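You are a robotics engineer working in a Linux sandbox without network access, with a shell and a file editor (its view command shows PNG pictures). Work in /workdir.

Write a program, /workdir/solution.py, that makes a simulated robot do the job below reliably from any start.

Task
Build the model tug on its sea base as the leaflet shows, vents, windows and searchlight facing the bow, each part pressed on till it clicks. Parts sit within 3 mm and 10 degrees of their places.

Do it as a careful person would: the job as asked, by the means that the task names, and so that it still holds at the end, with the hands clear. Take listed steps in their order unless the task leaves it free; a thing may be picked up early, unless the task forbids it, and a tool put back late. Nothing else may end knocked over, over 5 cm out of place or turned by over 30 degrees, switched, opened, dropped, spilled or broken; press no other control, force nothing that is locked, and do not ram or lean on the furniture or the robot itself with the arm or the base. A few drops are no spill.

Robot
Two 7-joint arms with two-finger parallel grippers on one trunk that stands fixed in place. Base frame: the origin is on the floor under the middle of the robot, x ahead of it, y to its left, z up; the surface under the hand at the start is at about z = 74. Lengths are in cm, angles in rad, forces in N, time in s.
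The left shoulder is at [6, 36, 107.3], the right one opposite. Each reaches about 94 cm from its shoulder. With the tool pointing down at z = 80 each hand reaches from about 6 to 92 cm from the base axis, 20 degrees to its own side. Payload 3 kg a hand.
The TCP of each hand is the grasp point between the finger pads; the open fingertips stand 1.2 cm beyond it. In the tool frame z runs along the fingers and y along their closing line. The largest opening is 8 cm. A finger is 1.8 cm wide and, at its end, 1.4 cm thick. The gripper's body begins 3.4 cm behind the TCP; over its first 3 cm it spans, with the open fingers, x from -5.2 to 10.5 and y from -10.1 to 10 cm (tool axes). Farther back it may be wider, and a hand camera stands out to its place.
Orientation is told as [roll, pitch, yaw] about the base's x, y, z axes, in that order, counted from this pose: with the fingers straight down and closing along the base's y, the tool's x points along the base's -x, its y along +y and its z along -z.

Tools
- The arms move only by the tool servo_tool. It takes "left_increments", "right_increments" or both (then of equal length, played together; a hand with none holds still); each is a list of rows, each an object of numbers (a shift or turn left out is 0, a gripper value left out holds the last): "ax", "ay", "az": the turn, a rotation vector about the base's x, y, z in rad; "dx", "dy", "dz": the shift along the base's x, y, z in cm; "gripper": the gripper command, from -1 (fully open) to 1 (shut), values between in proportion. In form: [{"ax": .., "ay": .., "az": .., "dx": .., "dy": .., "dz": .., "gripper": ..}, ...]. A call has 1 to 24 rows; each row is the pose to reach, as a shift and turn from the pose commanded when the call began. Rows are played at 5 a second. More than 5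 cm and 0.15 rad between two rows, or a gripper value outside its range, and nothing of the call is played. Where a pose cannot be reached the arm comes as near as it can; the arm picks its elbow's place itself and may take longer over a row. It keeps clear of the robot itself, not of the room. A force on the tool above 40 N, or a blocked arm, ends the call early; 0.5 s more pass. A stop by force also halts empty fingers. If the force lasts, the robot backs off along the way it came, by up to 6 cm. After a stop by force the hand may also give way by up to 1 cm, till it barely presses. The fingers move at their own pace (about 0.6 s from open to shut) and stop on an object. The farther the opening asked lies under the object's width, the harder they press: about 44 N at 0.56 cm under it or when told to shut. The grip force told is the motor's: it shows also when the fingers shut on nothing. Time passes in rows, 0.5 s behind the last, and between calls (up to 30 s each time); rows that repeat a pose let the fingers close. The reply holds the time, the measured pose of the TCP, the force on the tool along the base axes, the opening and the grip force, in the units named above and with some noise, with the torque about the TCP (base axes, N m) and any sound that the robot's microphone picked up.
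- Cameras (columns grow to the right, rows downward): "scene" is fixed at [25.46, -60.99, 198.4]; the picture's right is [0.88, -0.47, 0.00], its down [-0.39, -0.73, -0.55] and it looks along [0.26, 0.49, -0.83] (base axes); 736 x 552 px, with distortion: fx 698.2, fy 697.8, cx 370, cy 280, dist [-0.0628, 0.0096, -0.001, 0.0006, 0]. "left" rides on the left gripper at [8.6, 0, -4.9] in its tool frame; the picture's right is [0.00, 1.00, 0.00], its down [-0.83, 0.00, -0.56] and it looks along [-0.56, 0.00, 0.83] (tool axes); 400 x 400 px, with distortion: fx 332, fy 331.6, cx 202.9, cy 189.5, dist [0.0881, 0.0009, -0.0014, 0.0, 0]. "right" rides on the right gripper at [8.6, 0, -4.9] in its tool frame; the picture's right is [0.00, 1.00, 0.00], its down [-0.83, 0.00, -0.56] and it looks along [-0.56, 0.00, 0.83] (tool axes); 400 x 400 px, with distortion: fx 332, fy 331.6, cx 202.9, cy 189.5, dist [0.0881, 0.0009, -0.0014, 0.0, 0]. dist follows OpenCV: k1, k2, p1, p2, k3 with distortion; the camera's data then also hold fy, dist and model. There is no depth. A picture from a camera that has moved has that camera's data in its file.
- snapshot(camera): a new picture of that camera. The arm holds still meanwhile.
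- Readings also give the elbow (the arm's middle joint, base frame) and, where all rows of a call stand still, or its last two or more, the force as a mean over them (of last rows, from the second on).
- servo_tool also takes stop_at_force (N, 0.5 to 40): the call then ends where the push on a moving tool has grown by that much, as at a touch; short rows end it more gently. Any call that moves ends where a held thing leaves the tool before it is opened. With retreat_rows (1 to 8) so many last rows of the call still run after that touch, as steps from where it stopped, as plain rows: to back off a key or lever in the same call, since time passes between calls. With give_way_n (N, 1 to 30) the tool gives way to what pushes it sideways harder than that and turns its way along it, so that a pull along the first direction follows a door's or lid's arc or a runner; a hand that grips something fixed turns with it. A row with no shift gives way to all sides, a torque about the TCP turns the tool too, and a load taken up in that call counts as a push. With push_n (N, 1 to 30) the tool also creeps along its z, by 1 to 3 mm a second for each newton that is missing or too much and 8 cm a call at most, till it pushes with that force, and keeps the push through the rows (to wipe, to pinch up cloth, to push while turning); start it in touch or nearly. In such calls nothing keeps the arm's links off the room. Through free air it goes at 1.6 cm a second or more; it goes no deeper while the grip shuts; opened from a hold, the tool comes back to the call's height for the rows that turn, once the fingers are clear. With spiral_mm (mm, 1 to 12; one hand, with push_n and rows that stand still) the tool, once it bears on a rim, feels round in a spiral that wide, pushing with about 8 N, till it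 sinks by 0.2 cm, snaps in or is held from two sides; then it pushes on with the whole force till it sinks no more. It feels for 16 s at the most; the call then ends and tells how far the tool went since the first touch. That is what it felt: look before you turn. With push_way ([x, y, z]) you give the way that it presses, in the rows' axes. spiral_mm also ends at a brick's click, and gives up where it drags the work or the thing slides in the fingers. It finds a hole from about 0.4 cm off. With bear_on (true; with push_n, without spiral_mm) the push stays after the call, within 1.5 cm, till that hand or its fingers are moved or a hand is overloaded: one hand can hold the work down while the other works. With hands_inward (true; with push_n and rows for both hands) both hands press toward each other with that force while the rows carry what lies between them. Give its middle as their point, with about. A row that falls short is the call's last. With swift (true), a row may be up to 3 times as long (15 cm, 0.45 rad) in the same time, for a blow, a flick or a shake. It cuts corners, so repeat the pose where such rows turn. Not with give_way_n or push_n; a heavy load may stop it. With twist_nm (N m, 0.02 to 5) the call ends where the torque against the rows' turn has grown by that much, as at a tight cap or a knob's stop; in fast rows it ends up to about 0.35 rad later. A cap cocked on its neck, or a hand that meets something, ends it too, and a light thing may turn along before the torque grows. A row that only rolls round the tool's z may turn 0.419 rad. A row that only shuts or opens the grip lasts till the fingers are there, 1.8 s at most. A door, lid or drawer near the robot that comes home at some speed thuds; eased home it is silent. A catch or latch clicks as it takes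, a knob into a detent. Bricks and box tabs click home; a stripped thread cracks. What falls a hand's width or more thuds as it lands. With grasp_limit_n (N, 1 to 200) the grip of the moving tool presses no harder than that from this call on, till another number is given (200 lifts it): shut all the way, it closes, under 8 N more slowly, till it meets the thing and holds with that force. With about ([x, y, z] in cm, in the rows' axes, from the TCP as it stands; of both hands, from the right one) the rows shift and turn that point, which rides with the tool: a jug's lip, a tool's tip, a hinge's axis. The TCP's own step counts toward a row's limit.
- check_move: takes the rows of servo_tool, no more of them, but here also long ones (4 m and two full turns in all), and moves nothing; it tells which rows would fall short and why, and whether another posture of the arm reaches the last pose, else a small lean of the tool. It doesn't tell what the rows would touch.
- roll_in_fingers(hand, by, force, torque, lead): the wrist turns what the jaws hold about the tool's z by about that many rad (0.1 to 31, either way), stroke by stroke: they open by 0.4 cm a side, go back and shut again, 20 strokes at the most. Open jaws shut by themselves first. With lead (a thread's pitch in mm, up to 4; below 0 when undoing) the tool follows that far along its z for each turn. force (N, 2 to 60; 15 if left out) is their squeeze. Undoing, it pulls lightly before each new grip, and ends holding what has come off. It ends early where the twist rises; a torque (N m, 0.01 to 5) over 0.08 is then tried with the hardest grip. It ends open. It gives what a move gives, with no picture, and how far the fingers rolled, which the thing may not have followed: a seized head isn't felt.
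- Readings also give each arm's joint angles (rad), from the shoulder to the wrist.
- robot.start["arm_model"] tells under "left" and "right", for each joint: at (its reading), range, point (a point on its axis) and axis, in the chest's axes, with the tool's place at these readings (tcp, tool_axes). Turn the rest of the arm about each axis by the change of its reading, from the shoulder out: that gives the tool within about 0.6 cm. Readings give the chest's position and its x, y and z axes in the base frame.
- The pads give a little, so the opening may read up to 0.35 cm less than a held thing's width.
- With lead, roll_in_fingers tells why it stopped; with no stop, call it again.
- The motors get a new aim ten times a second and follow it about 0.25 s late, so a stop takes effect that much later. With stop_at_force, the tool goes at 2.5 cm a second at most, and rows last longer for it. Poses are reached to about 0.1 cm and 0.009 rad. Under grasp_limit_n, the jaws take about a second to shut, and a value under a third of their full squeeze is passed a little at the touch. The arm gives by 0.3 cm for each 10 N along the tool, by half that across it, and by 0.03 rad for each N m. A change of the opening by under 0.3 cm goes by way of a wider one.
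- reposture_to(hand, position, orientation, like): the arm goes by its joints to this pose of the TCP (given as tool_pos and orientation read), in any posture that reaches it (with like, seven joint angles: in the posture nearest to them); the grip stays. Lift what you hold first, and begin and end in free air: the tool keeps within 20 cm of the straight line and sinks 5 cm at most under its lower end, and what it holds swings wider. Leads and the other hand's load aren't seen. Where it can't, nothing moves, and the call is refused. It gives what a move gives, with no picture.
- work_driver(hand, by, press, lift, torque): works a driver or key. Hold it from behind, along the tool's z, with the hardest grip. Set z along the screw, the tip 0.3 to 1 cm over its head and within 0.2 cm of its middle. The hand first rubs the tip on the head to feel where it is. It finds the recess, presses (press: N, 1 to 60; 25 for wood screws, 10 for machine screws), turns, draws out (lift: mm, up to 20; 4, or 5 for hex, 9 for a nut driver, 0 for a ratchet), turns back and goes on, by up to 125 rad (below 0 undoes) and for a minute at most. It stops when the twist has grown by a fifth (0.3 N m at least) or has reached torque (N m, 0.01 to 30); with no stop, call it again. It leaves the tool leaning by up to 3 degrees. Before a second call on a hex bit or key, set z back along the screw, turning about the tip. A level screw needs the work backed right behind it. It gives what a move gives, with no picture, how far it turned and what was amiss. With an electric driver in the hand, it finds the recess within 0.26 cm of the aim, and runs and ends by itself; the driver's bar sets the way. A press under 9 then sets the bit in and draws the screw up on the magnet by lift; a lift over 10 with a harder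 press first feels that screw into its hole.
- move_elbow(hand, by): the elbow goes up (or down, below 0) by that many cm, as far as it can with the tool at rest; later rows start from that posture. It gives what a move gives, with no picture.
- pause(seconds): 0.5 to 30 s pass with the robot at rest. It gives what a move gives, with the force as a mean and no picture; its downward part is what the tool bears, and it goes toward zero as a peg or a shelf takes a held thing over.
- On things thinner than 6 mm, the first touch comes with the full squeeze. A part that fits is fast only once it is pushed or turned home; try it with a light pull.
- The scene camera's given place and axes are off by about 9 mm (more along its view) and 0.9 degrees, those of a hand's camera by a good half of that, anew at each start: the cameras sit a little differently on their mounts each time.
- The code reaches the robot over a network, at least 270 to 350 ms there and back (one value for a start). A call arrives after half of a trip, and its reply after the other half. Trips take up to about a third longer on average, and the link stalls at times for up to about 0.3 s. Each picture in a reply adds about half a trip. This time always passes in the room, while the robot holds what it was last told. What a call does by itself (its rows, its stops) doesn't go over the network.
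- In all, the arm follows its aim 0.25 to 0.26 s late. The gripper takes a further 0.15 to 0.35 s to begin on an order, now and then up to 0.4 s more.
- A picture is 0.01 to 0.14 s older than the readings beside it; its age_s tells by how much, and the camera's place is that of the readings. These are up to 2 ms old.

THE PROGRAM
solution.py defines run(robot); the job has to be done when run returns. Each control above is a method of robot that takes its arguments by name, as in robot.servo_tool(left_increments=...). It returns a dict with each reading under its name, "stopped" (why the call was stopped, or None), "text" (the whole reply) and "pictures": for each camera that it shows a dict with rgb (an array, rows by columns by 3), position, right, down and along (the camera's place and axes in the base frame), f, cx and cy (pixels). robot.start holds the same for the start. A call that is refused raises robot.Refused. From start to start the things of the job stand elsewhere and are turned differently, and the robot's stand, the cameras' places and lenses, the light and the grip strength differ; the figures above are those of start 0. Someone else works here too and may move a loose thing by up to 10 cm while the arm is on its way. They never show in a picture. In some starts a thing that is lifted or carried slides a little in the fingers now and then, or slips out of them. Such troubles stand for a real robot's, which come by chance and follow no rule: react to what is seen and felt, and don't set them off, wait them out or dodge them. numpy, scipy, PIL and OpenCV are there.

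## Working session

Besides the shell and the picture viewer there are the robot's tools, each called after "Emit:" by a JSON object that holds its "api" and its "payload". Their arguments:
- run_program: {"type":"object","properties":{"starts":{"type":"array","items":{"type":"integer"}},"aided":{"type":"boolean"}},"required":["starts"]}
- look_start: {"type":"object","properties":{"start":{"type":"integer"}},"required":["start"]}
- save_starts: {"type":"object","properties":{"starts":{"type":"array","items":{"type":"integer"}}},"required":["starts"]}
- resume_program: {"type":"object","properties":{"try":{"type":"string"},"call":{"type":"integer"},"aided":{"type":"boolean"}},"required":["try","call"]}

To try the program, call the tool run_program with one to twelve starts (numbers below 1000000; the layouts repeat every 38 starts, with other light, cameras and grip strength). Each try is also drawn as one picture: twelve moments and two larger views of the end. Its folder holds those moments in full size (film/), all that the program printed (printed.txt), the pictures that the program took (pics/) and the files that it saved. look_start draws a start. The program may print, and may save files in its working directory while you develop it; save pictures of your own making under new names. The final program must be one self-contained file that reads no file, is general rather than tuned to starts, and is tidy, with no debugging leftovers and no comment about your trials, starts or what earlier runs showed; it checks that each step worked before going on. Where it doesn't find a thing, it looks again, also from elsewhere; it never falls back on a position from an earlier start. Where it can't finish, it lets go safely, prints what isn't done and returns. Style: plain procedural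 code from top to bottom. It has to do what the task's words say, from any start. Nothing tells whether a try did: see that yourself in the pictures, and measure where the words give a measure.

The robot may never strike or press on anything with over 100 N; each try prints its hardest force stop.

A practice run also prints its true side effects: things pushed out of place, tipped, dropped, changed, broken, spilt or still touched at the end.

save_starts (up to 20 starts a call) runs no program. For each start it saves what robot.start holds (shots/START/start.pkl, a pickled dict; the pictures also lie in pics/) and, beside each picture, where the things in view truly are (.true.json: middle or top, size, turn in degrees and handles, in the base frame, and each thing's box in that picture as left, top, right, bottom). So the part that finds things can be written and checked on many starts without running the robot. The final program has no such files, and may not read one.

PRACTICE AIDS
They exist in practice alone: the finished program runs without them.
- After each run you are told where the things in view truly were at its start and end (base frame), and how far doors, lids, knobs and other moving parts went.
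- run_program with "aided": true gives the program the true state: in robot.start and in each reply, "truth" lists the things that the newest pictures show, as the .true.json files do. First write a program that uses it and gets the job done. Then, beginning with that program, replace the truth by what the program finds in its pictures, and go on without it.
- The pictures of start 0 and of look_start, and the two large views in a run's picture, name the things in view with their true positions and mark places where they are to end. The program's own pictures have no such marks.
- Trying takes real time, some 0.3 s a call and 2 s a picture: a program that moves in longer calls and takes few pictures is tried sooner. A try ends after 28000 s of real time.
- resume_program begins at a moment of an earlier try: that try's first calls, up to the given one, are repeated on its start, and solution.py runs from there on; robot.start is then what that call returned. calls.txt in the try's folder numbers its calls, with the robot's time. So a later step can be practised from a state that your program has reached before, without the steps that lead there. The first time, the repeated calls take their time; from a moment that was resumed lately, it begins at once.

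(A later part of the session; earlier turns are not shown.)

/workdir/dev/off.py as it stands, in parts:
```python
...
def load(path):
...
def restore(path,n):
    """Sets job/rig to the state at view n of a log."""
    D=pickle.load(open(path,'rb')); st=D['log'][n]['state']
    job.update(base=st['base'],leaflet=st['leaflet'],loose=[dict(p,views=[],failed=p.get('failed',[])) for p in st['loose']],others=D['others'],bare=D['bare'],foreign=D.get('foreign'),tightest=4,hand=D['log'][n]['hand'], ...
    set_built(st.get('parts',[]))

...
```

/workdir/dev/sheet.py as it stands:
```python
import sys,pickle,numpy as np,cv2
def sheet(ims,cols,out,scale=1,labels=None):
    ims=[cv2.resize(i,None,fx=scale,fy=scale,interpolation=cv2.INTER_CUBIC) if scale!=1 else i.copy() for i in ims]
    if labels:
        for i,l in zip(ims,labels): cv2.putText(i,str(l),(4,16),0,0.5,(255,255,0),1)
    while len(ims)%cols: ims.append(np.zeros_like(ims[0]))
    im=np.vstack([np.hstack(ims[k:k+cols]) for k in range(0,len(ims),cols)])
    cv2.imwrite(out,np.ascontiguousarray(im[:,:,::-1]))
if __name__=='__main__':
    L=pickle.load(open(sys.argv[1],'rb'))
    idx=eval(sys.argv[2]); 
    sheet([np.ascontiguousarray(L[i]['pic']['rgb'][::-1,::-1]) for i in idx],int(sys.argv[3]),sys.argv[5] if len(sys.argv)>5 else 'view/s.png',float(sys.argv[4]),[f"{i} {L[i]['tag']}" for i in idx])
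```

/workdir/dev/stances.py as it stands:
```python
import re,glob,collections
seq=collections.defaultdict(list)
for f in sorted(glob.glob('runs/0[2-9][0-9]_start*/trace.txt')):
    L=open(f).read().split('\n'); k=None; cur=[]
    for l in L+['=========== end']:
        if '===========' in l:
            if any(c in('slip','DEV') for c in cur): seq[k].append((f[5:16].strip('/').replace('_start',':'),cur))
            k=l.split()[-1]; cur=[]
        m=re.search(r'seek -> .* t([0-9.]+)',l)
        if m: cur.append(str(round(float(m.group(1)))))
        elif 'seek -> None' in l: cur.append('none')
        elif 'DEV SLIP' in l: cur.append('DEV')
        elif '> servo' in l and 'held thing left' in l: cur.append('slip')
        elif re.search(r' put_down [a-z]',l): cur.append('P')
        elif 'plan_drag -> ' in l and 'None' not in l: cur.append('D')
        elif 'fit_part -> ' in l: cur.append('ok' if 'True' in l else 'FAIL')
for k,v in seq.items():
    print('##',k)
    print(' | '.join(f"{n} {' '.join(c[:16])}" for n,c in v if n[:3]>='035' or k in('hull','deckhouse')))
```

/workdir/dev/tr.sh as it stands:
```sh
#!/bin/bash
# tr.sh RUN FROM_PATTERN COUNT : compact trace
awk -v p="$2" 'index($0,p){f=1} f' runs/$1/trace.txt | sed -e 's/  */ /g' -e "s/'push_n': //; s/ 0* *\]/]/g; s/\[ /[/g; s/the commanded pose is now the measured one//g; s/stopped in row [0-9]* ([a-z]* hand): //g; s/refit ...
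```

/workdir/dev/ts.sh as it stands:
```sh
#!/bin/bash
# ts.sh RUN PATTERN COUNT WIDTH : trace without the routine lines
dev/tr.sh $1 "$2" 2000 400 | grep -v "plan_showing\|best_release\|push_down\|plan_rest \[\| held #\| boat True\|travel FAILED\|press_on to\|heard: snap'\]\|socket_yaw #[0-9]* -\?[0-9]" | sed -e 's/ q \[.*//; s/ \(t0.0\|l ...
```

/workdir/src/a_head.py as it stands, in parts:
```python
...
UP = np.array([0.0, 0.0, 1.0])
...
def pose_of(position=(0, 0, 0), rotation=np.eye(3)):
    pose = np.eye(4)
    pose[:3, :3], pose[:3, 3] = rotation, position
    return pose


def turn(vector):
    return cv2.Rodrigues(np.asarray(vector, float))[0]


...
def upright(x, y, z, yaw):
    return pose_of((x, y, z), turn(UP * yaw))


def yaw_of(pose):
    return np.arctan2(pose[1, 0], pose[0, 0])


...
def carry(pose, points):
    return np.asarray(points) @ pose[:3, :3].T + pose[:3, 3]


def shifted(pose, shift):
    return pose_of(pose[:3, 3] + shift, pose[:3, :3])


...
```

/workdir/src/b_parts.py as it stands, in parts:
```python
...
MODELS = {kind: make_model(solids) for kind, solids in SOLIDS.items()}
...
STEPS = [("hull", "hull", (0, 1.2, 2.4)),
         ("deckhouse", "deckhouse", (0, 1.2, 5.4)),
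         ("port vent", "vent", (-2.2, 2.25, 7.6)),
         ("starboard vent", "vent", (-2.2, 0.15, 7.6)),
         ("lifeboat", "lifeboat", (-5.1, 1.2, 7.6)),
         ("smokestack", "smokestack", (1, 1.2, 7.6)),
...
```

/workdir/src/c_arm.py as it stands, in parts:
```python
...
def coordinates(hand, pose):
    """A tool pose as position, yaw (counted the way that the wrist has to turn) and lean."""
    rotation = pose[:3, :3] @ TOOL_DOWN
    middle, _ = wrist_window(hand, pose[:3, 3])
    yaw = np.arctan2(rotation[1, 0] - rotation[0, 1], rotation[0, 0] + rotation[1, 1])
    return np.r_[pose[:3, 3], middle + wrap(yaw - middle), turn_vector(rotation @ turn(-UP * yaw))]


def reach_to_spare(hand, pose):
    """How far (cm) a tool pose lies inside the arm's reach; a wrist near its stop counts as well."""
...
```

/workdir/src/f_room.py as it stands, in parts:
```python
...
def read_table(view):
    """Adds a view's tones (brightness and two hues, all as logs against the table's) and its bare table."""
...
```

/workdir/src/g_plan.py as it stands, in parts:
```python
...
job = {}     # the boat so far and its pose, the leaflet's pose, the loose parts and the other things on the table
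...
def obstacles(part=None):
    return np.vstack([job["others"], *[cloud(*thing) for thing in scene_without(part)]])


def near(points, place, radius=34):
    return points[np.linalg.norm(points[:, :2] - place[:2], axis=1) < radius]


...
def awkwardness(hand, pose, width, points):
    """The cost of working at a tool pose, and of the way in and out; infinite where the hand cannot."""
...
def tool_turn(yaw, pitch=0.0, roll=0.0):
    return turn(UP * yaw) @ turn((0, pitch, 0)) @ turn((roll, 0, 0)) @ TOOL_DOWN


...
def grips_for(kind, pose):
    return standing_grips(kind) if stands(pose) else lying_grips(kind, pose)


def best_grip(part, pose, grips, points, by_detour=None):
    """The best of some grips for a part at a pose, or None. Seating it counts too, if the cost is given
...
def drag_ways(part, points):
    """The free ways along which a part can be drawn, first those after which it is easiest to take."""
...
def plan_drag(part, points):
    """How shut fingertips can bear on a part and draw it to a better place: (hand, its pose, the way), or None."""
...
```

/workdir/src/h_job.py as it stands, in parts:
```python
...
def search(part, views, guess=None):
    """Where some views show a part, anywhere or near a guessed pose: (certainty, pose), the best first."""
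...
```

Emit:
{"api": "run_program", "payload": {"starts": [0,2,4,6,9,61,62,41,43,45,46,48], "aided": true}}

```text
start 0: the program ran to its end; ended at 960 s after 368 calls; force stops 0; side effects: none; picture: runs/042_start0/film.png
truly, at the start (base frame, cm): model sea base middle [59.3, 6.7, 75.6], turned -13.0 degrees; model hull middle [82.4, 12.9, 76.0], turned -93.0 degrees; deckhouse middle [70.9, 30.2, 75.5], turned -115.0 degrees; wheelhouse middle [52.8, 26.0, 75.5], turned 103.0 degrees; wheelhouse roof middle [58.8, 38.4, 75.1], turned -99.0 degrees; cowl vent middle [83.3, -20.6, 75.9], turned 55.0 degrees; cowl vent middle [42.4, -17.0, 75.9], turned -164.0 degrees; model smokestack middle [88.4, -25.1, 76.9], turned -112.0 degrees; lifeboat middle [75.5, -17.0, 74.6], turned -104.0 degrees; model winch middle [66.3, -15.8, 75.0], turned 32.0 degrees; model mast middle [71.3, -10.1, 78.8], turned -147.0 degrees; model buoy middle [90.8, 40.2, 75.9], turned -47.0 degrees; pointer knob middle [61.2, -35.0, 75.0], turned -55.0 degrees; small green-based valve middle [69.1, -34.1, 77.5], turned -110.0 degrees; pointer knob middle [61.2, -41.6, 75.0], turned -115.0 degrees; small green-based valve middle [69.1, -40.5, 77.5], turned -60.0 degrees
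truly, at the end (base frame, cm): model sea base middle [59.2, 6.7, 75.6], turned -13.0 degrees; model hull middle [59.5, 7.9, 78.4], turned -13.0 degrees; deckhouse middle [59.5, 7.9, 81.0], turned -13.0 degrees; wheelhouse middle [64.3, 6.8, 83.2], turned -13.0 degrees; wheelhouse roof middle [64.3, 6.8, 85.4], turned -13.0 degrees; cowl vent middle [57.6, 9.4, 83.6], turned -13.0 degrees; cowl vent middle [57.1, 7.4, 83.6], turned -12.0 degrees; model smokestack middle [60.4, 7.7, 84.6], turned -102.0 degrees; lifeboat middle [54.5, 9.1, 82.3], turned -13.0 degrees; model winch middle [49.9, 10.1, 80.5], turned -13.0 degrees; model mast middle [68.4, 5.9, 84.3], turned -12.0 degrees; model buoy middle [67.2, 0.5, 78.3], turned -11.0 degrees; red speaker capsule middle [53.8, 55.0, 74.8], turned -90.0 degrees; pointer knob middle [61.2, -41.6, 75.0], turned -115.0 degrees; pilot lens middle [61.2, -47.8, 75.1], turned 90.0 degrees; pointer knob middle [61.2, -35.0, 75.0], turned -55.0 degrees
heard 11 snap 0 pop

start 2: the program ran to its end; ended at 1116 s after 452 calls; force stops 0; side effects: none; picture: runs/042_start2/film.png
truly, at the start (base frame, cm): model sea base middle [62.2, -2.0, 75.6], turned -90.0 degrees; model hull middle [76.3, 4.1, 76.0], turned -79.0 degrees; deckhouse middle [62.9, 26.2, 75.5], turned -101.0 degrees; wheelhouse middle [51.2, 28.4, 75.5], turned 118.0 degrees; wheelhouse roof middle [47.1, -7.0, 75.1], turned -138.0 degrees; cowl vent middle [68.3, -35.3, 75.9], turned 99.0 degrees; cowl vent middle [52.2, -13.1, 75.9], turned -91.0 degrees; model smokestack middle [77.8, -22.9, 76.9], turned 17.0 degrees; lifeboat middle [73.5, -35.5, 74.6], turned 173.0 degrees; model winch middle [75.8, -13.2, 75.0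], turned -25.0 degrees; model mast middle [47.2, -36.8, 78.8], turned -73.0 degrees; model buoy middle [81.5, 27.8, 75.9], turned 0.0 degrees; small green-based valve middle [64.1, -44.1, 77.5], turned -110.0 degrees; black-based power valve middle [70.1, -44.1, 79.6], turned -125.0 degrees; red speaker capsule middle [48.8, 45.0, 74.8], turned -90.0 degrees; pointer knob middle [56.2, -45.0, 75.0], turned -55.0 degrees
truly, at the end (base frame, cm): model sea base middle [62.2, -2.0, 75.6], turned -90.0 degrees; model hull middle [63.4, -2.0, 78.4], turned -90.0 degrees; deckhouse middle [63.4, -2.0, 81.0], turned -90.0 degrees; wheelhouse middle [63.4, -7.0, 83.2], turned -89.0 degrees; wheelhouse roof middle [63.4, -7.0, 85.4], turned -90.0 degrees; cowl vent middle [62.3, 0.2, 83.6], turned -90.0 degrees; model smokestack middle [63.4, -3.0, 84.6], turned 90.0 degrees; lifeboat middle [63.4, 3.1, 82.3], turned -90.0 degrees; model winch middle [63.3, 7.8, 80.5], turned 90.0 degrees; model mast middle [63.4, -11.1, 84.3], turned 96.0 degrees; model buoy middle [57.9, -11.2, 78.3], turned 1.0 degrees; red speaker capsule middle [48.8, 45.0, 74.8], turned -90.0 degrees; radio module middle [48.5, 53.5, 74.6], turned -110.0 degrees; pointer knob middle [56.2, -45.0, 75.0], turned -55.0 degrees; pointer knob middle [56.2, -51.6, 75.0], turned -115.0 degrees; baffle ring middle [59.0, 46.0, 74.8], turned -90.0 degrees
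heard 12 snap 1 pop

start 4: the program ran to its end; ended at 1210 s after 472 calls; force stops 0; side effects: none; picture: runs/042_start4/film.png
truly, at the start (base frame, cm): model sea base middle [53.9, -1.5, 75.6], turned -60.0 degrees; model hull middle [76.3, -2.8, 76.0], turned -90.0 degrees; deckhouse middle [63.2, 22.3, 75.5], turned -167.0 degrees; wheelhouse middle [45.9, 23.0, 75.5], turned -142.0 degrees; wheelhouse roof middle [54.3, 31.3, 75.1], turned 58.0 degrees; cowl vent middle [48.4, -30.6, 75.9], turned -16.0 degrees; cowl vent middle [59.7, -31.0, 75.9], turned 37.0 degrees; model smokestack middle [68.0, -24.0, 76.9], turned 97.0 degrees; lifeboat middle [55.9, -24.2, 74.6], turned 116.0 degrees; model winch middle [76.7, -28.1, 75.0], turned 146.0 degrees; model mast middle [91.5, -24.1, 78.8], turned 138.0 degrees; model buoy middle [80.9, 25.0, 75.9], turned 80.0 degrees; small green-based valve middle [64.1, -39.1, 77.5], turned -110.0 degrees; pointer knob middle [56.2, -40.0, 75.0], turned -55.0 degrees; black-based power valve middle [70.1, -39.1, 79.6], turned -125.0 degrees; small green-based valve middle [64.1, -45.5, 77.5], turned -60.0 degrees
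truly, at the end (base frame, cm): model sea base middle [53.8, -1.5, 75.6], turned -60.0 degrees; model hull middle [54.9, -0.9, 78.4], turned -60.0 degrees; deckhouse middle [54.9, -0.9, 81.0], turned -60.0 degrees; wheelhouse middle [57.4, -5.2, 83.2], turned -59.0 degrees; wheelhouse roof middle [57.4, -5.2, 85.4], turned -60.0 degrees; cowl vent middle [52.9, 0.5, 83.6], turned -59.0 degrees; cowl vent middle [54.7, 1.6, 83.6], turned -61.0 degrees; model smokestack middle [55.4, -1.7, 84.6], turned 120.0 degrees; lifeboat middle [52.3, 3.5, 82.3], turned 121.0 degrees; model mast middle [59.5, -8.7, 84.3], turned 118.0 degrees; model buoy middle [54.8, -11.6, 78.3], turned 120.0 degrees; pointer knob middle [56.2, -46.6, 75.0], turned -115.0 degrees; pointer knob middle [56.2, -40.0, 75.0], turned -55.0 degrees; pilot lens middle [56.2, -52.8, 75.1], turned 90.0 degrees; baffle ring middle [59.0, 51.0, 74.8], turned -90.0 degrees; small green-based valve middle [64.1, -45.5, 77.5], turned -60.0 degrees
heard 11 snap 0 pop

start 6: the program ran to its end; ended at 1487 s after 578 calls; force stops 0; side effects: none; picture: runs/042_start6/film.png
truly, at the start (base frame, cm): model sea base middle [49.5, 3.8, 75.6], turned 147.0 degrees; model hull middle [74.8, 9.9, 76.0], turned -92.0 degrees; deckhouse middle [61.3, 30.4, 75.5], turned -173.0 degrees; wheelhouse middle [65.2, 23.3, 75.5], turned 170.0 degrees; wheelhouse roof middle [47.0, 27.2, 75.1], turned -38.0 degrees; cowl vent middle [72.3, -30.4, 75.9], turned -55.0 degrees; cowl vent middle [62.6, -17.7, 75.9], turned 18.0 degrees; model smokestack middle [57.1, -17.4, 76.9], turned 119.0 degrees; lifeboat middle [45.6, -24.1, 74.6], turned -108.0 degrees; model winch middle [77.0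, -12.4, 75.0], turned -176.0 degrees; model mast middle [60.7, -22.8, 78.8], turned -133.0 degrees; model buoy middle [82.1, 29.1, 75.9], turned 98.0 degrees; black-based power valve middle [70.1, -39.1, 79.6], turned -125.0 degrees; small green-based valve middle [64.1, -39.1, 77.5], turned -110.0 degrees; black-based power valve middle [76.5, -39.1, 79.6], turned -65.0 degrees; pointer knob middle [56.2, -40.0, 75.0], turned -55.0 degrees
truly, at the end (base frame, cm): model sea base middle [49.5, 3.9, 75.6], turned 147.0 degrees; model hull middle [48.8, 2.9, 78.4], turned 147.0 degrees; deckhouse middle [48.8, 2.9, 81.0], turned 147.0 degrees; wheelhouse middle [44.6, 5.6, 83.2], turned 146.0 degrees; wheelhouse roof middle [44.6, 5.6, 85.4], turned 146.0 degrees; cowl vent middle [51.2, 2.6, 83.6], turned 149.0 degrees; cowl vent middle [50.1, 0.8, 83.6], turned 148.0 degrees; model smokestack middle [48.0, 3.4, 84.6], turned 147.0 degrees; lifeboat middle [53.1, 0.1, 82.3], turned -33.0 degrees; model winch middle [57.0, -2.5, 80.5], turned -33.0 degrees; model mast middle [41.2, 7.9, 84.3], turned 149.0 degrees; model buoy middle [44.1, 12.5, 78.3], turned -34.0 degrees; pointer knob middle [56.2, -46.6, 75.0], turned -115.0 degrees; pointer knob middle [56.2, -40.0, 75.0], turned -55.0 degrees; pilot lens middle [56.2, -52.8, 75.1], turned 90.0 degrees; baffle ring middle [59.0, 51.0, 74.8], turned -90.0 degrees
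heard 12 snap 1 pop

start 9: the program ran to its end; ended at 1505 s after 589 calls; force stops 0; side effects: none; picture: runs/042_start9/film.png
truly, at the start (base frame, cm): model sea base middle [61.8, 9.2, 75.6], turned -90.0 degrees; model hull middle [76.5, 1.7, 76.0], turned -80.0 degrees; deckhouse middle [64.3, 39.5, 75.5], turned -110.0 degrees; wheelhouse middle [47.7, 34.0, 75.5], turned 158.0 degrees; wheelhouse roof middle [46.0, 23.7, 75.1], turned -77.0 degrees; cowl vent middle [47.6, 8.0, 75.9], turned 95.0 degrees; cowl vent middle [43.0, 0.7, 75.9], turned -3.0 degrees; model smokestack middle [54.2, -10.8, 76.9], turned -75.0 degrees; lifeboat middle [49.8, 11.5, 74.6], turned -166.0 degrees; model winch middle [67.6, -14.9, 75.0], turned -112.0 degrees; model mast middle [79.9, -25.2, 78.8], turned -133.0 degrees; model buoy middle [79.0, 30.5, 75.9], turned 123.0 degrees; black-based power valve middle [70.1, -34.1, 79.6], turned -125.0 degrees; red speaker capsule middle [48.8, 55.0, 74.8], turned -90.0 degrees; black-based power valve middle [76.5, -34.1, 79.6], turned -65.0 degrees; baffle ring middle [59.0, 56.0, 74.8], turned -90.0 degrees
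truly, at the end (base frame, cm): model sea base middle [61.7, 9.2, 75.6], turned -90.0 degrees; model hull middle [62.9, 9.2, 78.4], turned -90.0 degrees; deckhouse middle [62.9, 9.2, 81.0], turned -91.0 degrees; wheelhouse roof middle [46.0, 23.7, 75.1], turned -77.0 degrees; cowl vent middle [57.9, -22.1, 75.9], turned -121.0 degrees; cowl vent middle [43.0, 0.7, 75.9], turned -3.0 degrees; model smokestack middle [54.2, -10.8, 76.9], turned -75.0 degrees; lifeboat middle [32.8, 8.8, 74.7], turned 92.0 degrees; model winch middle [67.6, -14.9, 75.0], turned -112.0 degrees; model mast middle [79.9, -25.2, 78.8], turned -133.0 degrees; model buoy middle [79.0, 30.5, 75.9], turned 123.0 degrees; small green-based valve middle [64.1, -34.1, 77.5], turned -110.0 degrees; pointer knob middle [56.2, -35.0, 75.0], turned -55.0 degrees; black-based power valve middle [70.1, -34.1, 79.6], turned -125.0 degrees; small green-based valve middle [64.1, -40.5, 77.5], turned -60.0 degrees; black-based power valve middle [76.5, -34.1, 79.6], turned -65.0 degrees
CRASH
heard 2 snap 0 pop

start 61: the program ran to its end; ended at 818 s after 323 calls; force stops 0; side effects: none; picture: runs/042_start61/film.png
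truly, at the start (base frame, cm): model sea base middle [58.4, 10.8, 75.6], turned -40.0 degrees; model hull middle [82.4, 6.8, 76.0], turned -88.0 degrees; deckhouse middle [82.1, 37.6, 75.5], turned -83.0 degrees; wheelhouse middle [55.8, 34.6, 75.5], turned 40.0 degrees; wheelhouse roof middle [66.2, 33.3, 75.1], turned 83.0 degrees; cowl vent middle [62.7, -9.9, 75.9], turned 8.0 degrees; cowl vent middle [56.7, -26.1, 75.9], turned 88.0 degrees; model smokestack middle [74.3, -9.3, 76.9], turned 127.0 degrees; lifeboat middle [68.0, -11.0, 74.6], turned 136.0 degrees; model winch middle [75.6, -18.0, 75.0], turned -140.0 degrees; model mast middle [56.0, -8.9, 78.8], turned -94.0 degrees; model buoy middle [63.4, 40.4, 75.9], turned 1.0 degrees; pointer knob middle [61.2, -35.0, 75.0], turned -55.0 degrees; small green-based valve middle [69.1, -34.1, 77.5], turned -110.0 degrees; black-based power valve middle [75.1, -34.1, 79.6], turned -125.0 degrees; small green-based valve middle [69.1, -40.5, 77.5], turned -60.0 degrees
truly, at the end (base frame, cm): model sea base middle [58.4, 10.8, 75.6], turned -40.0 degrees; model hull middle [59.1, 11.7, 78.4], turned -40.0 degrees; deckhouse middle [59.1, 11.7, 81.0], turned -40.0 degrees; wheelhouse middle [62.9, 8.5, 83.2], turned -41.0 degrees; wheelhouse roof middle [62.9, 8.5, 85.4], turned -40.0 degrees; model winch middle [51.7, 18.1, 80.5], turned 140.0 degrees; model mast middle [66.1, 5.8, 84.3], turned 140.0 degrees; model buoy middle [62.6, 1.6, 78.3], turned 49.0 degrees; red speaker capsule middle [53.8, 55.0, 74.8], turned -90.0 degrees; pointer knob middle [61.2, -41.6, 75.0], turned -115.0 degrees; pilot lens middle [61.2, -47.8, 75.1], turned 90.0 degrees; pointer knob middle [61.2, -35.0, 75.0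], turned -55.0 degrees; radio module middle [53.5, 63.5, 74.6], turned -110.0 degrees; small green-based valve middle [69.1, -46.9, 77.5], turned -85.0 degrees; small green-based valve middle [69.1, -40.5, 77.5], turned -60.0 degrees; baffle ring middle [64.0, 56.0, 74.8], turned -90.0 degrees
heard 12 snap 1 pop

start 62: the program ran to its end; ended at 1058 s after 413 calls; force stops 0; side effects: none; picture: runs/042_start62/film.png
truly, at the start (base frame, cm): model sea base middle [58.5, 3.3, 75.6], turned 13.0 degrees; model hull middle [82.2, -1.5, 76.0], turned -90.0 degrees; deckhouse middle [73.9, 26.8, 75.5], turned -176.0 degrees; wheelhouse middle [67.1, 19.8, 75.5], turned -95.0 degrees; wheelhouse roof middle [55.7, 22.6, 75.1], turned 12.0 degrees; cowl vent middle [66.5, -23.6, 75.9], turned 131.0 degrees; cowl vent middle [73.9, -31.1, 75.9], turned -97.0 degrees; model smokestack middle [77.9, -21.4, 76.9], turned -24.0 degrees; lifeboat middle [56.2, -31.7, 74.6], turned -174.0 degrees; model winch middle [72.6, -26.2, 75.0], turned -43.0 degrees; model mast middle [84.9, -34.8, 78.8], turned -72.0 degrees; model buoy middle [75.4, 19.9, 75.9], turned 14.0 degrees; pointer knob middle [61.2, -45.0, 75.0], turned -55.0 degrees; small green-based valve middle [69.1, -44.1, 77.5], turned -110.0 degrees; pointer knob middle [61.2, -51.6, 75.0], turned -115.0 degrees; black-based power valve middle [75.1, -44.1, 79.6], turned -125.0 degrees
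truly, at the end (base frame, cm): model sea base middle [58.4, 3.3, 75.6], turned 13.0 degrees; model hull middle [58.2, 4.4, 78.4], turned 13.0 degrees; deckhouse middle [58.2, 4.4, 81.0], turned 13.0 degrees; wheelhouse middle [63.0, 5.5, 83.2], turned 13.0 degrees; wheelhouse roof middle [63.0, 5.5, 85.4], turned 13.0 degrees; cowl vent middle [56.2, 2.9, 83.6], turned 19.0 degrees; cowl vent middle [55.8, 5.0, 83.6], turned 13.0 degrees; model smokestack middle [59.1, 4.7, 84.6], turned -78.0 degrees; lifeboat middle [53.2, 3.3, 82.3], turned 13.0 degrees; model winch middle [48.6, 2.2, 80.5], turned -167.0 degrees; model mast middle [67.0, 6.5, 84.3], turned 13.0 degrees; model buoy middle [68.4, 1.1, 78.3], turned 102.0 degrees; pointer knob middle [61.2, -45.0, 75.0], turned -55.0 degrees; pointer knob middle [61.2, -51.6, 75.0], turned -115.0 degrees; pilot lens middle [61.2, -57.8, 75.1], turned 90.0 degrees; small green-based valve middle [69.1, -44.1, 77.5], turned -110.0 degrees
heard 11 snap 0 pop

start 41: the program ran to its end; ended at 920 s after 376 calls; force stops 0; side effects: none; picture: runs/042_start41/film.png
truly, at the start (base frame, cm): model sea base middle [66.9, -9.1, 75.6], turned -87.0 degrees; model hull middle [80.1, -14.1, 76.0], turned -90.0 degrees; deckhouse middle [84.7, 21.4, 75.5], turned -45.0 degrees; wheelhouse middle [53.8, 24.2, 75.5], turned 48.0 degrees; wheelhouse roof middle [53.0, -12.5, 75.1], turned 105.0 degrees; cowl vent middle [50.4, -5.0, 75.9], turned 163.0 degrees; cowl vent middle [54.2, -18.8, 75.9], turned 87.0 degrees; model smokestack middle [50.8, -36.0, 76.9], turned -127.0 degrees; lifeboat middle [88.8, -39.1, 74.6], turned -172.0 degrees; model winch middle [69.1, -40.9, 75.0],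 turned -77.0 degrees; model mast middle [59.6, -42.4, 78.8], turned -38.0 degrees; model buoy middle [77.9, 7.1, 75.9], turned -93.0 degrees; pointer knob middle [61.2, -55.0, 75.0], turned -55.0 degrees; small green-based valve middle [69.1, -54.1, 77.5], turned -110.0 degrees; black-based power valve middle [75.1, -54.1, 79.6], turned -125.0 degrees; pointer knob middle [61.2, -61.6, 75.0], turned -115.0 degrees
truly, at the end (base frame, cm): model sea base middle [66.8, -9.1, 75.6], turned -87.0 degrees; model hull middle [68.0, -9.1, 78.4], turned -87.0 degrees; deckhouse middle [68.0, -9.1, 81.0], turned -87.0 degrees; wheelhouse middle [68.3, -14.0, 83.2], turned -87.0 degrees; wheelhouse roof middle [68.3, -14.0, 85.4], turned -87.0 degrees; cowl vent middle [68.9, -6.8, 83.6], turned -91.0 degrees; cowl vent middle [66.8, -6.9, 83.6], turned -87.0 degrees; model smokestack middle [68.1, -10.1, 84.6], turned 4.0 degrees; lifeboat middle [67.7, -4.0, 82.3], turned -86.0 degrees; model winch middle [67.4, 0.7, 80.5], turned -87.0 degrees; model mast middle [68.5, -18.1, 84.3], turned 93.0 degrees; model buoy middle [63.1, -18.6, 78.3], turned -87.0 degrees; radio module middle [53.5, 43.5, 74.6], turned -110.0 degrees; headband cushion middle [52.9, 55.0, 75.3], turned -84.0 degrees; red speaker capsule middle [53.8, 35.0, 74.8], turned -90.0 degrees; pointer knob middle [61.2, -55.0, 75.0], turned -55.0 degrees
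heard 11 snap 0 pop

start 43: the program ran to its end; ended at 1149 s after 453 calls; force stops 0; side effects: none; picture: runs/042_start43/film.png
truly, at the start (base frame, cm): model sea base middle [55.3, 3.5, 75.6], turned 5.0 degrees; model hull middle [78.5, 4.1, 76.0], turned 98.0 degrees; deckhouse middle [81.2, 34.1, 75.5], turned -70.0 degrees; wheelhouse middle [55.1, 28.4, 75.5], turned 78.0 degrees; wheelhouse roof middle [67.4, 28.2, 75.1], turned 117.0 degrees; cowl vent middle [74.8, -24.9, 75.9], turned -32.0 degrees; cowl vent middle [66.3, -10.0, 75.9], turned -69.0 degrees; model smokestack middle [64.3, -16.7, 76.9], turned -9.0 degrees; lifeboat middle [66.6, 17.6, 74.6], turned 100.0 degrees; model winch middle [81.4, -21.3, 75.0], turned -145.0 degrees; model mast middle [86.3, -24.6, 78.8], turned 152.0 degrees; model buoy middle [73.9, 29.5, 75.9], turned 130.0 degrees; small green-based valve middle [69.1, -34.1, 77.5], turned -110.0 degrees; black-based power valve middle [75.1, -34.1, 79.6], turned -125.0 degrees; small green-based valve middle [69.1, -40.5, 77.5], turned -60.0 degrees; pointer knob middle [61.2, -35.0, 75.0], turned -55.0 degrees
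truly, at the end (base frame, cm): model sea base middle [55.2, 3.5, 75.6], turned 5.0 degrees; model hull middle [55.1, 4.7, 78.4], turned 5.0 degrees; deckhouse middle [55.1, 4.7, 81.0], turned 5.0 degrees; wheelhouse middle [60.1, 5.2, 83.2], turned 5.0 degrees; wheelhouse roof middle [60.1, 5.2, 85.4], turned 5.0 degrees; cowl vent middle [52.8, 5.6, 83.6], turned 5.0 degrees; cowl vent middle [53.0, 3.5, 83.6], turned 5.0 degrees; model smokestack middle [56.1, 4.8, 84.6], turned 6.0 degrees; lifeboat middle [50.0, 4.3, 82.3], turned 6.0 degrees; model winch middle [45.3, 3.8, 80.5], turned -175.0 degrees; model mast middle [64.2, 5.6, 84.3], turned -176.0 degrees; model buoy middle [64.8, 0.1, 78.3], turned 6.0 degrees; pointer knob middle [61.2, -41.6, 75.0], turned -115.0 degrees; pilot lens middle [61.2, -47.8, 75.1], turned 90.0 degrees; pointer knob middle [61.2, -35.0, 75.0], turned -55.0 degrees; small green-based valve middle [69.1, -46.9, 77.5], turned -85.0 degrees
heard 11 snap 0 pop

start 45: the program ran to its end; ended at 992 s after 440 calls; force stops 0; side effects: none; picture: runs/042_start45/film.png
truly, at the start (base frame, cm): model sea base middle [49.8, -0.6, 75.6], turned 171.0 degrees; model hull middle [76.2, -6.2, 76.0], turned -91.0 degrees; deckhouse middle [67.6, 28.7, 75.5], turned -113.0 degrees; wheelhouse middle [51.6, 33.2, 75.5], turned 104.0 degrees; wheelhouse roof middle [55.8, 16.3, 75.1], turned 121.0 degrees; cowl vent middle [59.3, -30.9, 75.9], turned -155.0 degrees; cowl vent middle [82.1, -11.9, 75.9], turned 87.0 degrees; model smokestack middle [45.6, -22.5, 76.9], turned -76.0 degrees; lifeboat middle [52.7, -13.7, 74.6], turned 26.0 degrees; model winch middle [69.3, -24.4, 75.0], turned -143.0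 degrees; model mast middle [55.5, -26.1, 78.8], turned 0.0 degrees; model buoy middle [80.4, 14.2, 75.9], turned -162.0 degrees; black-based power valve middle [70.1, -39.1, 79.6], turned -125.0 degrees; small green-based valve middle [64.1, -39.1, 77.5], turned -110.0 degrees; small green-based valve middle [64.1, -45.5, 77.5], turned -60.0 degrees; pointer knob middle [56.2, -40.0, 75.0], turned -55.0 degrees
truly, at the end (base frame, cm): model sea base middle [49.8, -0.6, 75.6], turned 171.0 degrees; model hull middle [49.6, -1.8, 78.4], turned 171.0 degrees; deckhouse middle [49.6, -1.8, 81.0], turned 171.0 degrees; wheelhouse middle [51.6, 33.2, 75.5], turned 104.0 degrees; wheelhouse roof middle [55.8, 16.3, 75.1], turned 121.0 degrees; cowl vent middle [51.6, -3.1, 83.6], turned 169.0 degrees; cowl vent middle [51.9, -1.1, 83.6], turned 172.0 degrees; model smokestack middle [92.2, -27.4, 75.2], turned -6.0 degrees; lifeboat middle [54.6, -2.6, 82.3], turned 171.0 degrees; model winch middle [69.3, -24.4, 75.0], turned -143.0 degrees; model mast middle [55.5, -26.1, 78.8], turned 0.0 degrees; model buoy middle [80.4, 14.2, 75.9], turned -162.0 degrees; red speaker capsule middle [48.8, 50.0, 74.8], turned -90.0 degrees; pointer knob middle [56.2, -46.6, 75.0], turned -115.0 degrees; pointer knob middle [56.2, -40.0, 75.0], turned -55.0 degrees; radio module middle [48.5, 58.5, 74.6], turned -110.0 degrees
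Not done: smokestack, wheelhouse, roof, mast, winch, buoy
heard 5 snap 0 pop

start 46: the program ran to its end; ended at 1095 s after 438 calls; force stops 0; side effects: none; picture: runs/042_start46/film.png
truly, at the start (base frame, cm): model sea base middle [67.6, 5.9, 75.6], turned -90.0 degrees; model hull middle [81.9, 0.7, 76.0], turned -95.0 degrees; deckhouse middle [89.1, 31.5, 75.5], turned -143.0 degrees; wheelhouse middle [43.4, 16.7, 75.5], turned -35.0 degrees; wheelhouse roof middle [75.9, 28.8, 75.1], turned 10.0 degrees; cowl vent middle [76.6, -17.7, 75.9], turned 108.0 degrees; cowl vent middle [44.2, -2.3, 75.9], turned -92.0 degrees; model smokestack middle [71.2, -17.6, 76.9], turned 133.0 degrees; lifeboat middle [52.9, -5.3, 74.6], turned 141.0 degrees; model winch middle [85.4, -21.4, 75.0], turned 117.0 degrees; model mast middle [54.1, -20.0, 78.8], turned 62.0 degrees; model buoy middle [83.8, 21.9, 75.9], turned -135.0 degrees; pointer knob middle [61.2, -40.0, 75.0], turned -55.0 degrees; small green-based valve middle [69.1, -39.1, 77.5], turned -110.0 degrees; black-based power valve middle [75.1, -39.1, 79.6], turned -125.0 degrees; pointer knob middle [61.2, -46.6, 75.0], turned -115.0 degrees
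truly, at the end (base frame, cm): model sea base middle [67.5, 5.9, 75.6], turned -90.0 degrees; model hull middle [68.7, 5.9, 78.4], turned -90.0 degrees; deckhouse middle [68.7, 5.9, 81.0], turned -91.0 degrees; wheelhouse middle [68.7, 0.9, 83.2], turned -90.0 degrees; wheelhouse roof middle [68.7, 0.9, 85.4], turned -90.0 degrees; cowl vent middle [67.7, 8.1, 83.6], turned -91.0 degrees; model smokestack middle [68.7, 4.9, 84.6], turned 90.0 degrees; lifeboat middle [68.8, 11.0, 82.3], turned 90.0 degrees; model winch middle [68.8, 15.7, 80.5], turned 90.0 degrees; model mast middle [68.7, -3.2, 84.3], turned -90.0 degrees; model buoy middle [63.2, -3.3, 78.3], turned -90.0 degrees; red speaker capsule middle [53.8, 50.0, 74.8], turned -90.0 degrees; radio module middle [53.5, 58.5, 74.6], turned -110.0 degrees; pointer knob middle [61.2, -46.6, 75.0], turned -115.0 degrees; pointer knob middle [61.2, -40.0, 75.0], turned -55.0 degrees; pilot lens middle [61.2, -52.8, 75.1], turned 90.0 degrees
heard 12 snap 1 pop

start 48: the program ran to its end; ended at 858 s after 355 calls; force stops 0; side effects: none; picture: runs/042_start48/film.png
truly, at the start (base frame, cm): model sea base middle [62.2, 3.0, 75.6], turned -87.0 degrees; model hull middle [75.3, 0.3, 76.0], turned -87.0 degrees; deckhouse middle [61.1, 30.0, 75.5], turned -170.0 degrees; wheelhouse middle [58.1, 37.4, 75.5], turned -140.0 degrees; wheelhouse roof middle [73.5, 29.6, 75.1], turned 135.0 degrees; cowl vent middle [45.0, 8.0, 75.9], turned 2.0 degrees; cowl vent middle [84.4, -24.3, 75.9], turned 128.0 degrees; model smokestack middle [79.1, -27.6, 76.9], turned 61.0 degrees; lifeboat middle [50.9, 1.4, 74.6], turned 87.0 degrees; model winch middle [58.0, -23.9, 75.0],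 turned -148.0 degrees; model mast middle [63.2, -33.3, 78.8], turned -78.0 degrees; model buoy middle [58.8, 22.9, 75.9], turned 90.0 degrees; black-based power valve middle [70.1, -39.1, 79.6], turned -125.0 degrees; small green-based valve middle [64.1, -39.1, 77.5], turned -110.0 degrees; black-based power valve middle [76.5, -39.1, 79.6], turned -65.0 degrees; pointer knob middle [56.2, -40.0, 75.0], turned -55.0 degrees
truly, at the end (base frame, cm): model sea base middle [62.2, 3.0, 75.6], turned -87.0 degrees; model hull middle [63.4, 3.0, 78.4], turned -87.0 degrees; deckhouse middle [63.4, 3.0, 81.0], turned -87.0 degrees; wheelhouse middle [63.6, -2.0, 83.2], turned -87.0 degrees; wheelhouse roof middle [63.6, -2.0, 85.4], turned -87.0 degrees; cowl vent middle [62.2, 5.2, 83.6], turned -87.0 degrees; model smokestack middle [63.4, 2.0, 84.6], turned -177.0 degrees; model winch middle [62.8, 12.8, 80.5], turned 93.0 degrees; model mast middle [63.8, -6.0, 84.3], turned 93.0 degrees; model buoy middle [58.4, -6.4, 78.3], turned -87.0 degrees; red speaker capsule middle [48.8, 50.0, 74.8], turned -90.0 degrees; pointer knob middle [56.2, -46.6, 75.0], turned -115.0 degrees; radio module middle [48.5, 58.5, 74.6], turned -110.0 degrees; pointer knob middle [56.2, -40.0, 75.0], turned -55.0 degrees; pilot lens middle [56.2, -52.8, 75.1], turned 90.0 degrees; baffle ring middle [59.0, 51.0, 74.8], turned -90.0 degrees
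heard 11 snap 0 pop
```

```bash
cd /workdir; cp -r src src_042; sed -i "s/runs\/0\[2-9\]\[0-9\]_start/runs\/'+sys.argv[1]+'_start/; s/^import re,glob/import sys,re,glob/" dev/stances.py; python3 dev/stances.py 042; dev/ts.sh 042_start45 "== smok" 60 140
```

```text
## deckhouse
042:0 DEV 0 ok | 042:2 DEV 90 P 0 ok | 042:4 DEV 177 D 177 P 90 P 0 ok | 042:6 DEV 157 D 177 P 157 P 177 P 0 ok | 042:9 DEV 177 P 0 ok
## hull
042:4 DEV 0 ok | 042:43 slip 0 ok | 042:6 DEV 0 ok | 042:9 DEV 21 ok
## vent
042:43 slip 90 P 90 91 P 0 ok
## smokestack
042:45 slip 91 none FAIL
## wheelhouse
042:46 slip 0 ok
## winch
042:46 P slip 0 ok | 042:62 slip 90 P 0 ok
## mast
042:48 slip 0 ok
540 fit_part =========== smokestack
540 grasp [45.7 -22.5 74.] y-137.6 right cost 1.6 w2.2 [45.7 -22.5 79.1] y-48
560 recheck True #66 share 0.8 cert 0.5 [45.7 -22.5 74.] y-137.6 | err [0.1 -0.0 0.0] y28.4 tilt 0
576 > servo r {} [61.8, -12.6, 91.4] F [0.6, -1.0, -1.2] w 0.0 the held thing left the tool;  ['heard: thud', 'the held thing left the tool;
576 move short right [66. -9.9 91.6] y0 l[72. 0.] at [61.8 -12.6 91.4] y-10 l[57. 0.]
580 seek smokestack
593 search smokestack 0.0[49. -2. 82.]t0
668 search smokestack 0.4[91. -30. 75.]t91 0.4[91. -30. 75.]t91 0.3[91. -30. 75.]t91
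691 search smokestack 0.5[91. -30. 75.]t91 0.5[91. -30. 75.]t91 0.5[91. -30. 75.]t91
691 seek [91.3 -30.1 75.2] y161.1 t91.1 | err [0.0 0.0 -0.0] y-12.9 tilt 91
691 plan_drag None
691 seek smokestack
708 search smokestack 0.0[49. -2. 82.]t0 0.0[83. 6. 75.]t91
788 search smokestack 0.0[92. -29. 74.]t13 0.0[92. -29. 74.]t10 0.0[92. -27. 74.]t0
853 search smokestack 0.0[92. -27. 74.]t10 0.0[92. -27. 74.]t11 0.0[92. -29. 74.]t12
900 search smokestack 0.1[45. -6. 74.]t0 0.1[44. -6. 74.]t0 0.0[44. -7. 74.]t0
922 search smokestack 0.0[45. -6. 74.]t3
979 search smokestack 0.0[91. -29. 74.]t0 0.0[91. -29. 74.]t0 0.0[92. -29. 74.]t8
979 seek None 
979 fit_part False
```

```bash
cd /workdir && cat > dev/t53.py <<'E'
exec(open('/workdir/dev/off.py').read())
p='runs/042_start45/log.pkl'; log,_=load(p)
ns=[n for n,v in enumerate(log) if v['tag']=='look_round']; print(ns)
n=ns[4]; restore(p,n); print(job['leaflet'][:3,3],np.degrees(yaw_of(job['leaflet'])))
o=job['others']; o=o[np.linalg.norm(o[:,:2]-(92,-28),axis=1)<25]
im=np.full((480,480,3),255,np.uint8)
def px(q): return (int(240-(q[1]+28)*8),int(160-(q[0]-92)*8))
for q in near(obstacles(),np.array([92,-28])): cv2.circle(im,px(q),1,(int(min(255,(q[2]-74)*20)),0,0),-1)
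cv2.circle(im,px((92.2,-27.4)),8,(0,200,0),-1)
cv2.imwrite('/tmp/h.png',np.hstack([cv2.resize(log[n]['rgb'],None,fx=1.2,fy=1.2)[::-1,::-1],im,cv2.resize(cv2.imread(sorted(glob.glob('runs/042_start45/film/*'))[-1])[...,::-1],(640,480))])[...,::-1])
E
OPENBLAS_NUM_THREADS=1 python3 dev/t53.py; dev/tr.sh 042_start45 "== smok" 6 170
```

```text
[57, 58, 59, 68, 69, 70, 87, 88, 89, 90, 91, 92, 127, 128, 129]
[83.406  2.999 74.   ] 0.15580177765624934
233 540 fit_part =========== smokestack
233 540 grasp [45.71 -22.52 74.] y-137.6 t0.0 right cost 1.6 w2.25 [45.71 -22.52 79.1] y-48 l[0. 0.]
238 560 recheck True #66 share 0.85 cert 0.52 [45.72 -22.58 74.] y-137.6 t0.0 | err [0.12 -0.08 0.02] y28.4 tilt 0
242 567 held #67 share 0.99 w2.16 [0. 0.02 5.15] | err [0.16 -0.1 -0.01] y28.6 tilt 0
243 570 plan_showing [66. -9.9 87.6] y0 l[72. 0.] / [66. 0.35 85.57] y-90 l[-56. -0.]
245 576 > servo r {} [61.84, -12.66, 91.47] F [0.6, -1.0, -1.2] w 0.0 the held thing left the tool;  ['heard: thud', 'the held thing left the tool; ']
```

View /tmp/h.png

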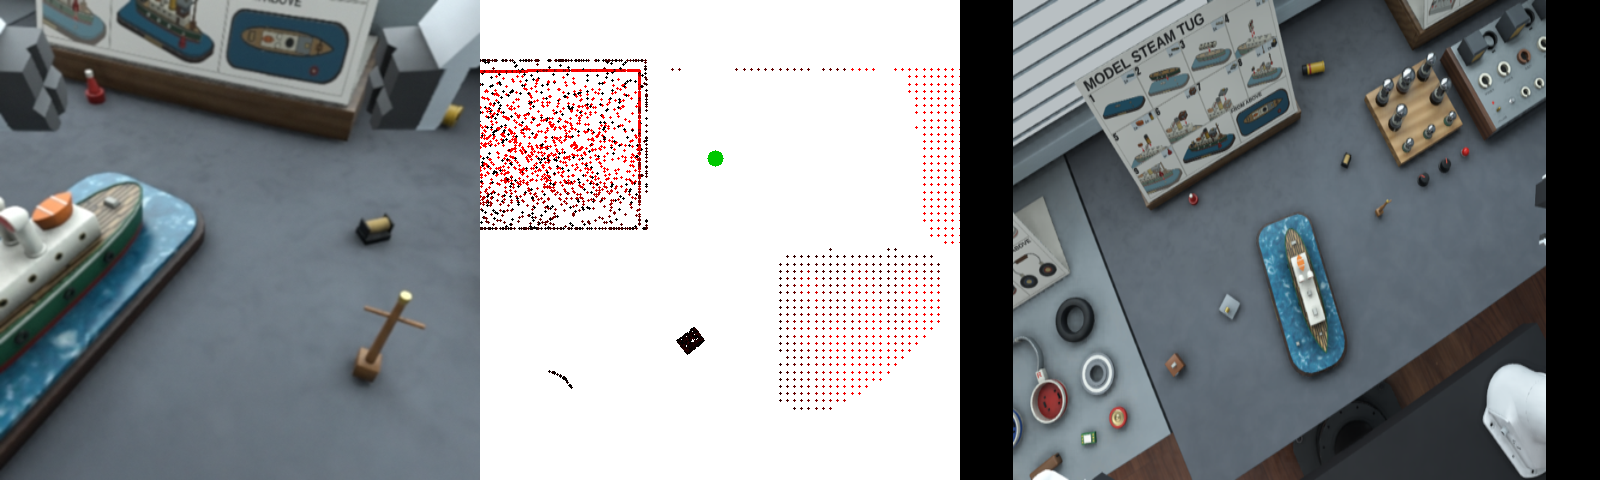

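```bash
cd /workdir && cat > dev/t54.py <<'E'
exec(open('/workdir/dev/off.py').read())
p='runs/042_start45/log.pkl'; log,_=load(p); restore(p,87); job['seat']=STEPS[5][2]
[read_table(v) for v in log[:12]]
part=[q for q in job['loose'] if q['kind']=='smokestack'][0]
views=[read_table(log[n]) for n in (87,88,89)]
part['pose']=search(part,views)[0][1]; print(part['pose'])
pts=obstacles(part); model=MODELS['smokestack']
t=time.time(); g=best_grip(part,part['pose'],grips_for('smokestack',part['pose']),pts); print(g and (g['cost'],g['width'],coordinates('right',part['pose']@g['grip'])),time.time()-t)
ways=drag_ways(part,pts); print(len(ways),ways[:3])
place=carry(part['pose'],model['balance'])+1.15*UP
for yaw in range(0,360,30):
    print(yaw,[ (round(reach_to_spare('right',tool),1), round(awkwardness('right',shifted(tool,0.3*UP),0,near(pts,place)),1)) for pitch in (0,0.2,-0.2,0.4,-0.4,0.75,-0.75) for tool in [pose_of(place,tool_turn(np.radians(yaw),pitch))@pose_of((0,0,-1.2))]].__repr__().replace('np.float64','').replace('(','').replace(')',''))
E
OPENBLAS_NUM_THREADS=1 python3 dev/t54.py; cat dev/t43.py
```

```text
[[  0.945   0.326   0.     91.525]
 [ -0.326   0.945  -0.    -28.604]
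 [ -0.     -0.      1.     74.   ]
 [  0.      0.      0.      1.   ]]
(np.float64(1.812518180018598), 2.25, array([ 91.525, -28.604,  79.1  ,   0.191,   0.106,  -0.548,  -0.   ])) 0.0965723991394043
24 [array([-7.,  0.,  0.]), array([-6.062, -3.5  ,  0.   ]), array([-6.062,  3.5  ,  0.   ])]
0 [-5.5, inf, -9.9, inf, -1.6, inf, -14.5, inf, 1.6, 4.0, -22.6, inf, 4.6, inf]
30 [-5.5, inf, -9.5, inf, -1.9, inf, -13.7, inf, 1.0, 0.8, -21.2, inf, 4.0, inf]
60 [-5.5, inf, -8.0, inf, -3.3, inf, -10.8, inf, -1.5, inf, -16.0, inf, 0.5, inf]
90 [-5.5, inf, -6.0, inf, -5.3, inf, -6.7, inf, -5.3, inf, -8.7, inf, -6.2, inf]
120 [-5.5, inf, -3.9, inf, -7.4, inf, -2.6, inf, -9.6, inf, -1.5, inf, -13.7, inf]
150 [-5.5, inf, -2.3, inf, -9.1, inf, 0.3, inf, -13.0, inf, 3.3, inf, -19.8, inf]
180 [-5.5, inf, -1.6, inf, -9.9, inf, 1.6, 4.0, -14.5, inf, 3.4, inf, -22.6, inf]
210 [-5.5, inf, -1.9, inf, -9.5, inf, -1.8, inf, -13.7, inf, -1.9, inf, -21.2, inf]
240 [-5.5, inf, -3.5, inf, -8.0, inf, -3.5, inf, -10.8, inf, -3.5, inf, -16.0, inf]
270 [-5.5, inf, -5.3, inf, -6.0, inf, -5.3, inf, -6.7, inf, -6.2, inf, -8.7, inf]
300 [-5.5, inf, -7.4, inf, -3.9, inf, -9.6, inf, -2.6, inf, -13.7, inf, -1.5, inf]
330 [-5.5, inf, -9.1, inf, -2.3, inf, -13.0, inf, 0.3, inf, -19.8, inf, 3.3, inf]
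# how often a fallen part on the sea / table beside the boat has a grip
exec(open('/workdir/dev/off.py').read())
def tl(h,p): c=coordinates(h,p); return f"{c[:3].round(0)} y{np.degrees(c[3]):.0f} l{np.degrees(c[4:6]).round(0)}".replace('  ',' ')
path='runs/037_start5/log.pkl'; log,T=load(path)
n=[i for i,v in enumerate(log) if v['call']>181][0]; restore(path,n)
rng=np.random.default_rng(1)
for kind in sys.argv[1:]:
    model=MODELS[kind]; part=loose_part(kind); out=[]
    k=[s[1] for s in STEPS].index(kind); set_built([(kk,upright(*seat,0)) for _,kk,seat in STEPS[:k]]); job['seat']=STEPS[k][2]
    pts=obstacles(); tree=cKDTree(cloud(job['boat'],job['base'])); t0=time.time()
    for trial in range(14):
        st=stances_of(kind); st=st[1+rng.integers(len(st)-1)]
        yaw=rng.choice([0,np.pi/2,np.pi,-np.pi/2])+rng.normal()*0.2 if trial%2 else rng.uniform(0,6.3)
        on_sea=trial<9; x=rng.uniform(-8,8); side=-1 if on_sea else rng.choice([-1,1])
        c=carry(upright(0,0,0,yaw)@st,model['corners'])
        y=(1.2-2.72-c[:,1].max()-0.05) if on_sea else (7.3-c[:,1].min() if side>0 else -7.35-c[:,1].max())
        pose=job['base']@upright(x,y,2.4*on_sea,yaw)@st
        part.update(pose=pose); plan=best_grip(part,pose,grips_for(kind,pose),pts,0)
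        out.append(('--' if plan_drag(part,pts) is None else 'dr') if plan is None else f"{plan['cost']:.0f}")
    print(kind,' '.join(out),f'{(time.time()-t0)/14:.1f}s',flush=True)
```

```bash
cd /workdir && cat > dev/t54.py <<'E'
exec(open('/workdir/dev/off.py').read())
p='runs/042_start45/log.pkl'; log,_=load(p); restore(p,87); job['seat']=STEPS[5][2]
part=[q for q in job['loose'] if q['kind']=='smokestack'][0]
part['pose']=upright(91.3,-30.1,75.2,np.radians(161.1))@pose_of(rotation=turn((np.radians(91.1),0,0))); print(part['pose'][:3,2])
pts=obstacles(part); model=MODELS['smokestack']
t=time.time(); g=best_grip(part,part['pose'],grips_for('smokestack',part['pose']),pts); print(g and (g['cost'],g['width'],coordinates('right',part['pose']@g['grip'])),time.time()-t)
ways=drag_ways(part,pts); print(len(ways),ways[:3]); print(plan_drag(part,pts))
place=carry(part['pose'],model['balance'])+1.15*UP
for yaw in (-9,6,21,36,51,141,156,171):
    print(yaw,' | '.join(f"{reach_to_spare('right',tool):.1f} {awkwardness('right',shifted(tool,0.3*UP),0,near(pts,place)):.1f}" for pitch in (0.4,0.55,0.65,0.75) for tool in [pose_of(place,tool_turn(np.radians(yaw),pitch*(1 if yaw>90 else -1)))@pose_of((0.8*(1 if yaw>90 else -1),0,-1.2))]))
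E
OPENBLAS_NUM_THREADS=1 python3 dev/t54.py; cat > dev/slips.py <<'E'
import re,glob
out=[]
for f in sorted(glob.glob('runs/0[2-9][0-9]_start*/trace.txt')):
    L=open(f).read().split('\n'); k=None; t0=0
    for i,l in enumerate(L):
        if '===========' in l: k=l.split()[-1]
        if 'recheck -> True' in l: t0=int(l.split()[1]); c0=int(l.split()[0])
        if '> servo' in l and 'held thing left' in l and 'DEV' not in ''.join(L[i:i+3]):
            out.append(f"{f[5:8]}:{f[14:16].strip('/')} {k[:5]} {int(l.split()[1])-t0}s/{int(l.split()[0])-c0}c z{float(re.search(r'\} \[[^,]*,[^,]*, ([0-9.]*)',l).group(1)):.0f}")
print(' | '.join(out))
E
python3 dev/slips.py
```

```text
[ 0.324  0.946 -0.019]
None 0.4658486843109131
21 [array([-7.,  0.,  0.]), array([-6.062, -3.5  ,  0.   ]), array([-3.5  , -6.062,  0.   ])]
None
-9 -0.4 inf | 1.3 inf | 2.1 inf | 2.7 inf
6 -0.3 inf | 1.5 inf | 2.3 inf | 2.9 inf
21 -0.5 inf | 1.3 inf | 2.1 inf | 2.7 inf
36 -1.1 inf | 0.6 inf | 1.4 inf | 2.0 inf
51 -2.1 inf | -0.7 inf | -0.0 inf | 0.5 inf
141 -2.0 inf | -0.7 inf | 0.0 inf | 0.6 inf
156 -1.0 inf | 0.6 inf | 1.4 inf | 2.1 inf
171 -0.4 inf | 1.3 inf | 2.1 inf | 2.7 inf
035:14 deckh 12s/5c z79 | 035:3 buoy 34s/12c z104 | 037:16 buoy 51s/15c z102 | 037:18 hull 17s/6c z90 | 037:18 hull 14s/5c z80 | 037:19 smoke 19s/8c z102 | 037:19 smoke 37s/13c z102 | 037:8 hull 15s/6c z85 | 038:16 hull 12s/5c z80 | 038:16 roof 11s/5c z78 | 038:16 buoy 33s/8c z78 | 038:18 deckh 12s/5c z79 | 038:18 lifeb 10s/5c z78 | 038:18 lifeb 18s/6c z86 | 038:2 smoke 53s/9c z85 | 038:5 hull 12s/5c z79 | 038:8 smoke 14s/6c z90 | 038:8 smoke 10s/4c z79 | 038:8 smoke 17s/6c z83 | 039:23 deckh 16s/7c z85 | 039:24 hull 16s/7c z88 | 039:24 wheel 12s/5c z79 | 039:44 hull 13s/5c z79 | 039:44 buoy 16s/7c z87 | 040:13 wheel 191s/77c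 z87 | 042:43 hull 11s/5c z79 | 042:43 vent 15s/7c z92 | 042:45 smoke 16s/7c z91 | 042:46 wheel 15s/7c z93 | 042:46 winch 14s/7c z90 | 042:48 mast 16s/7c z98 | 042:62 winch 15s/7c z87
```

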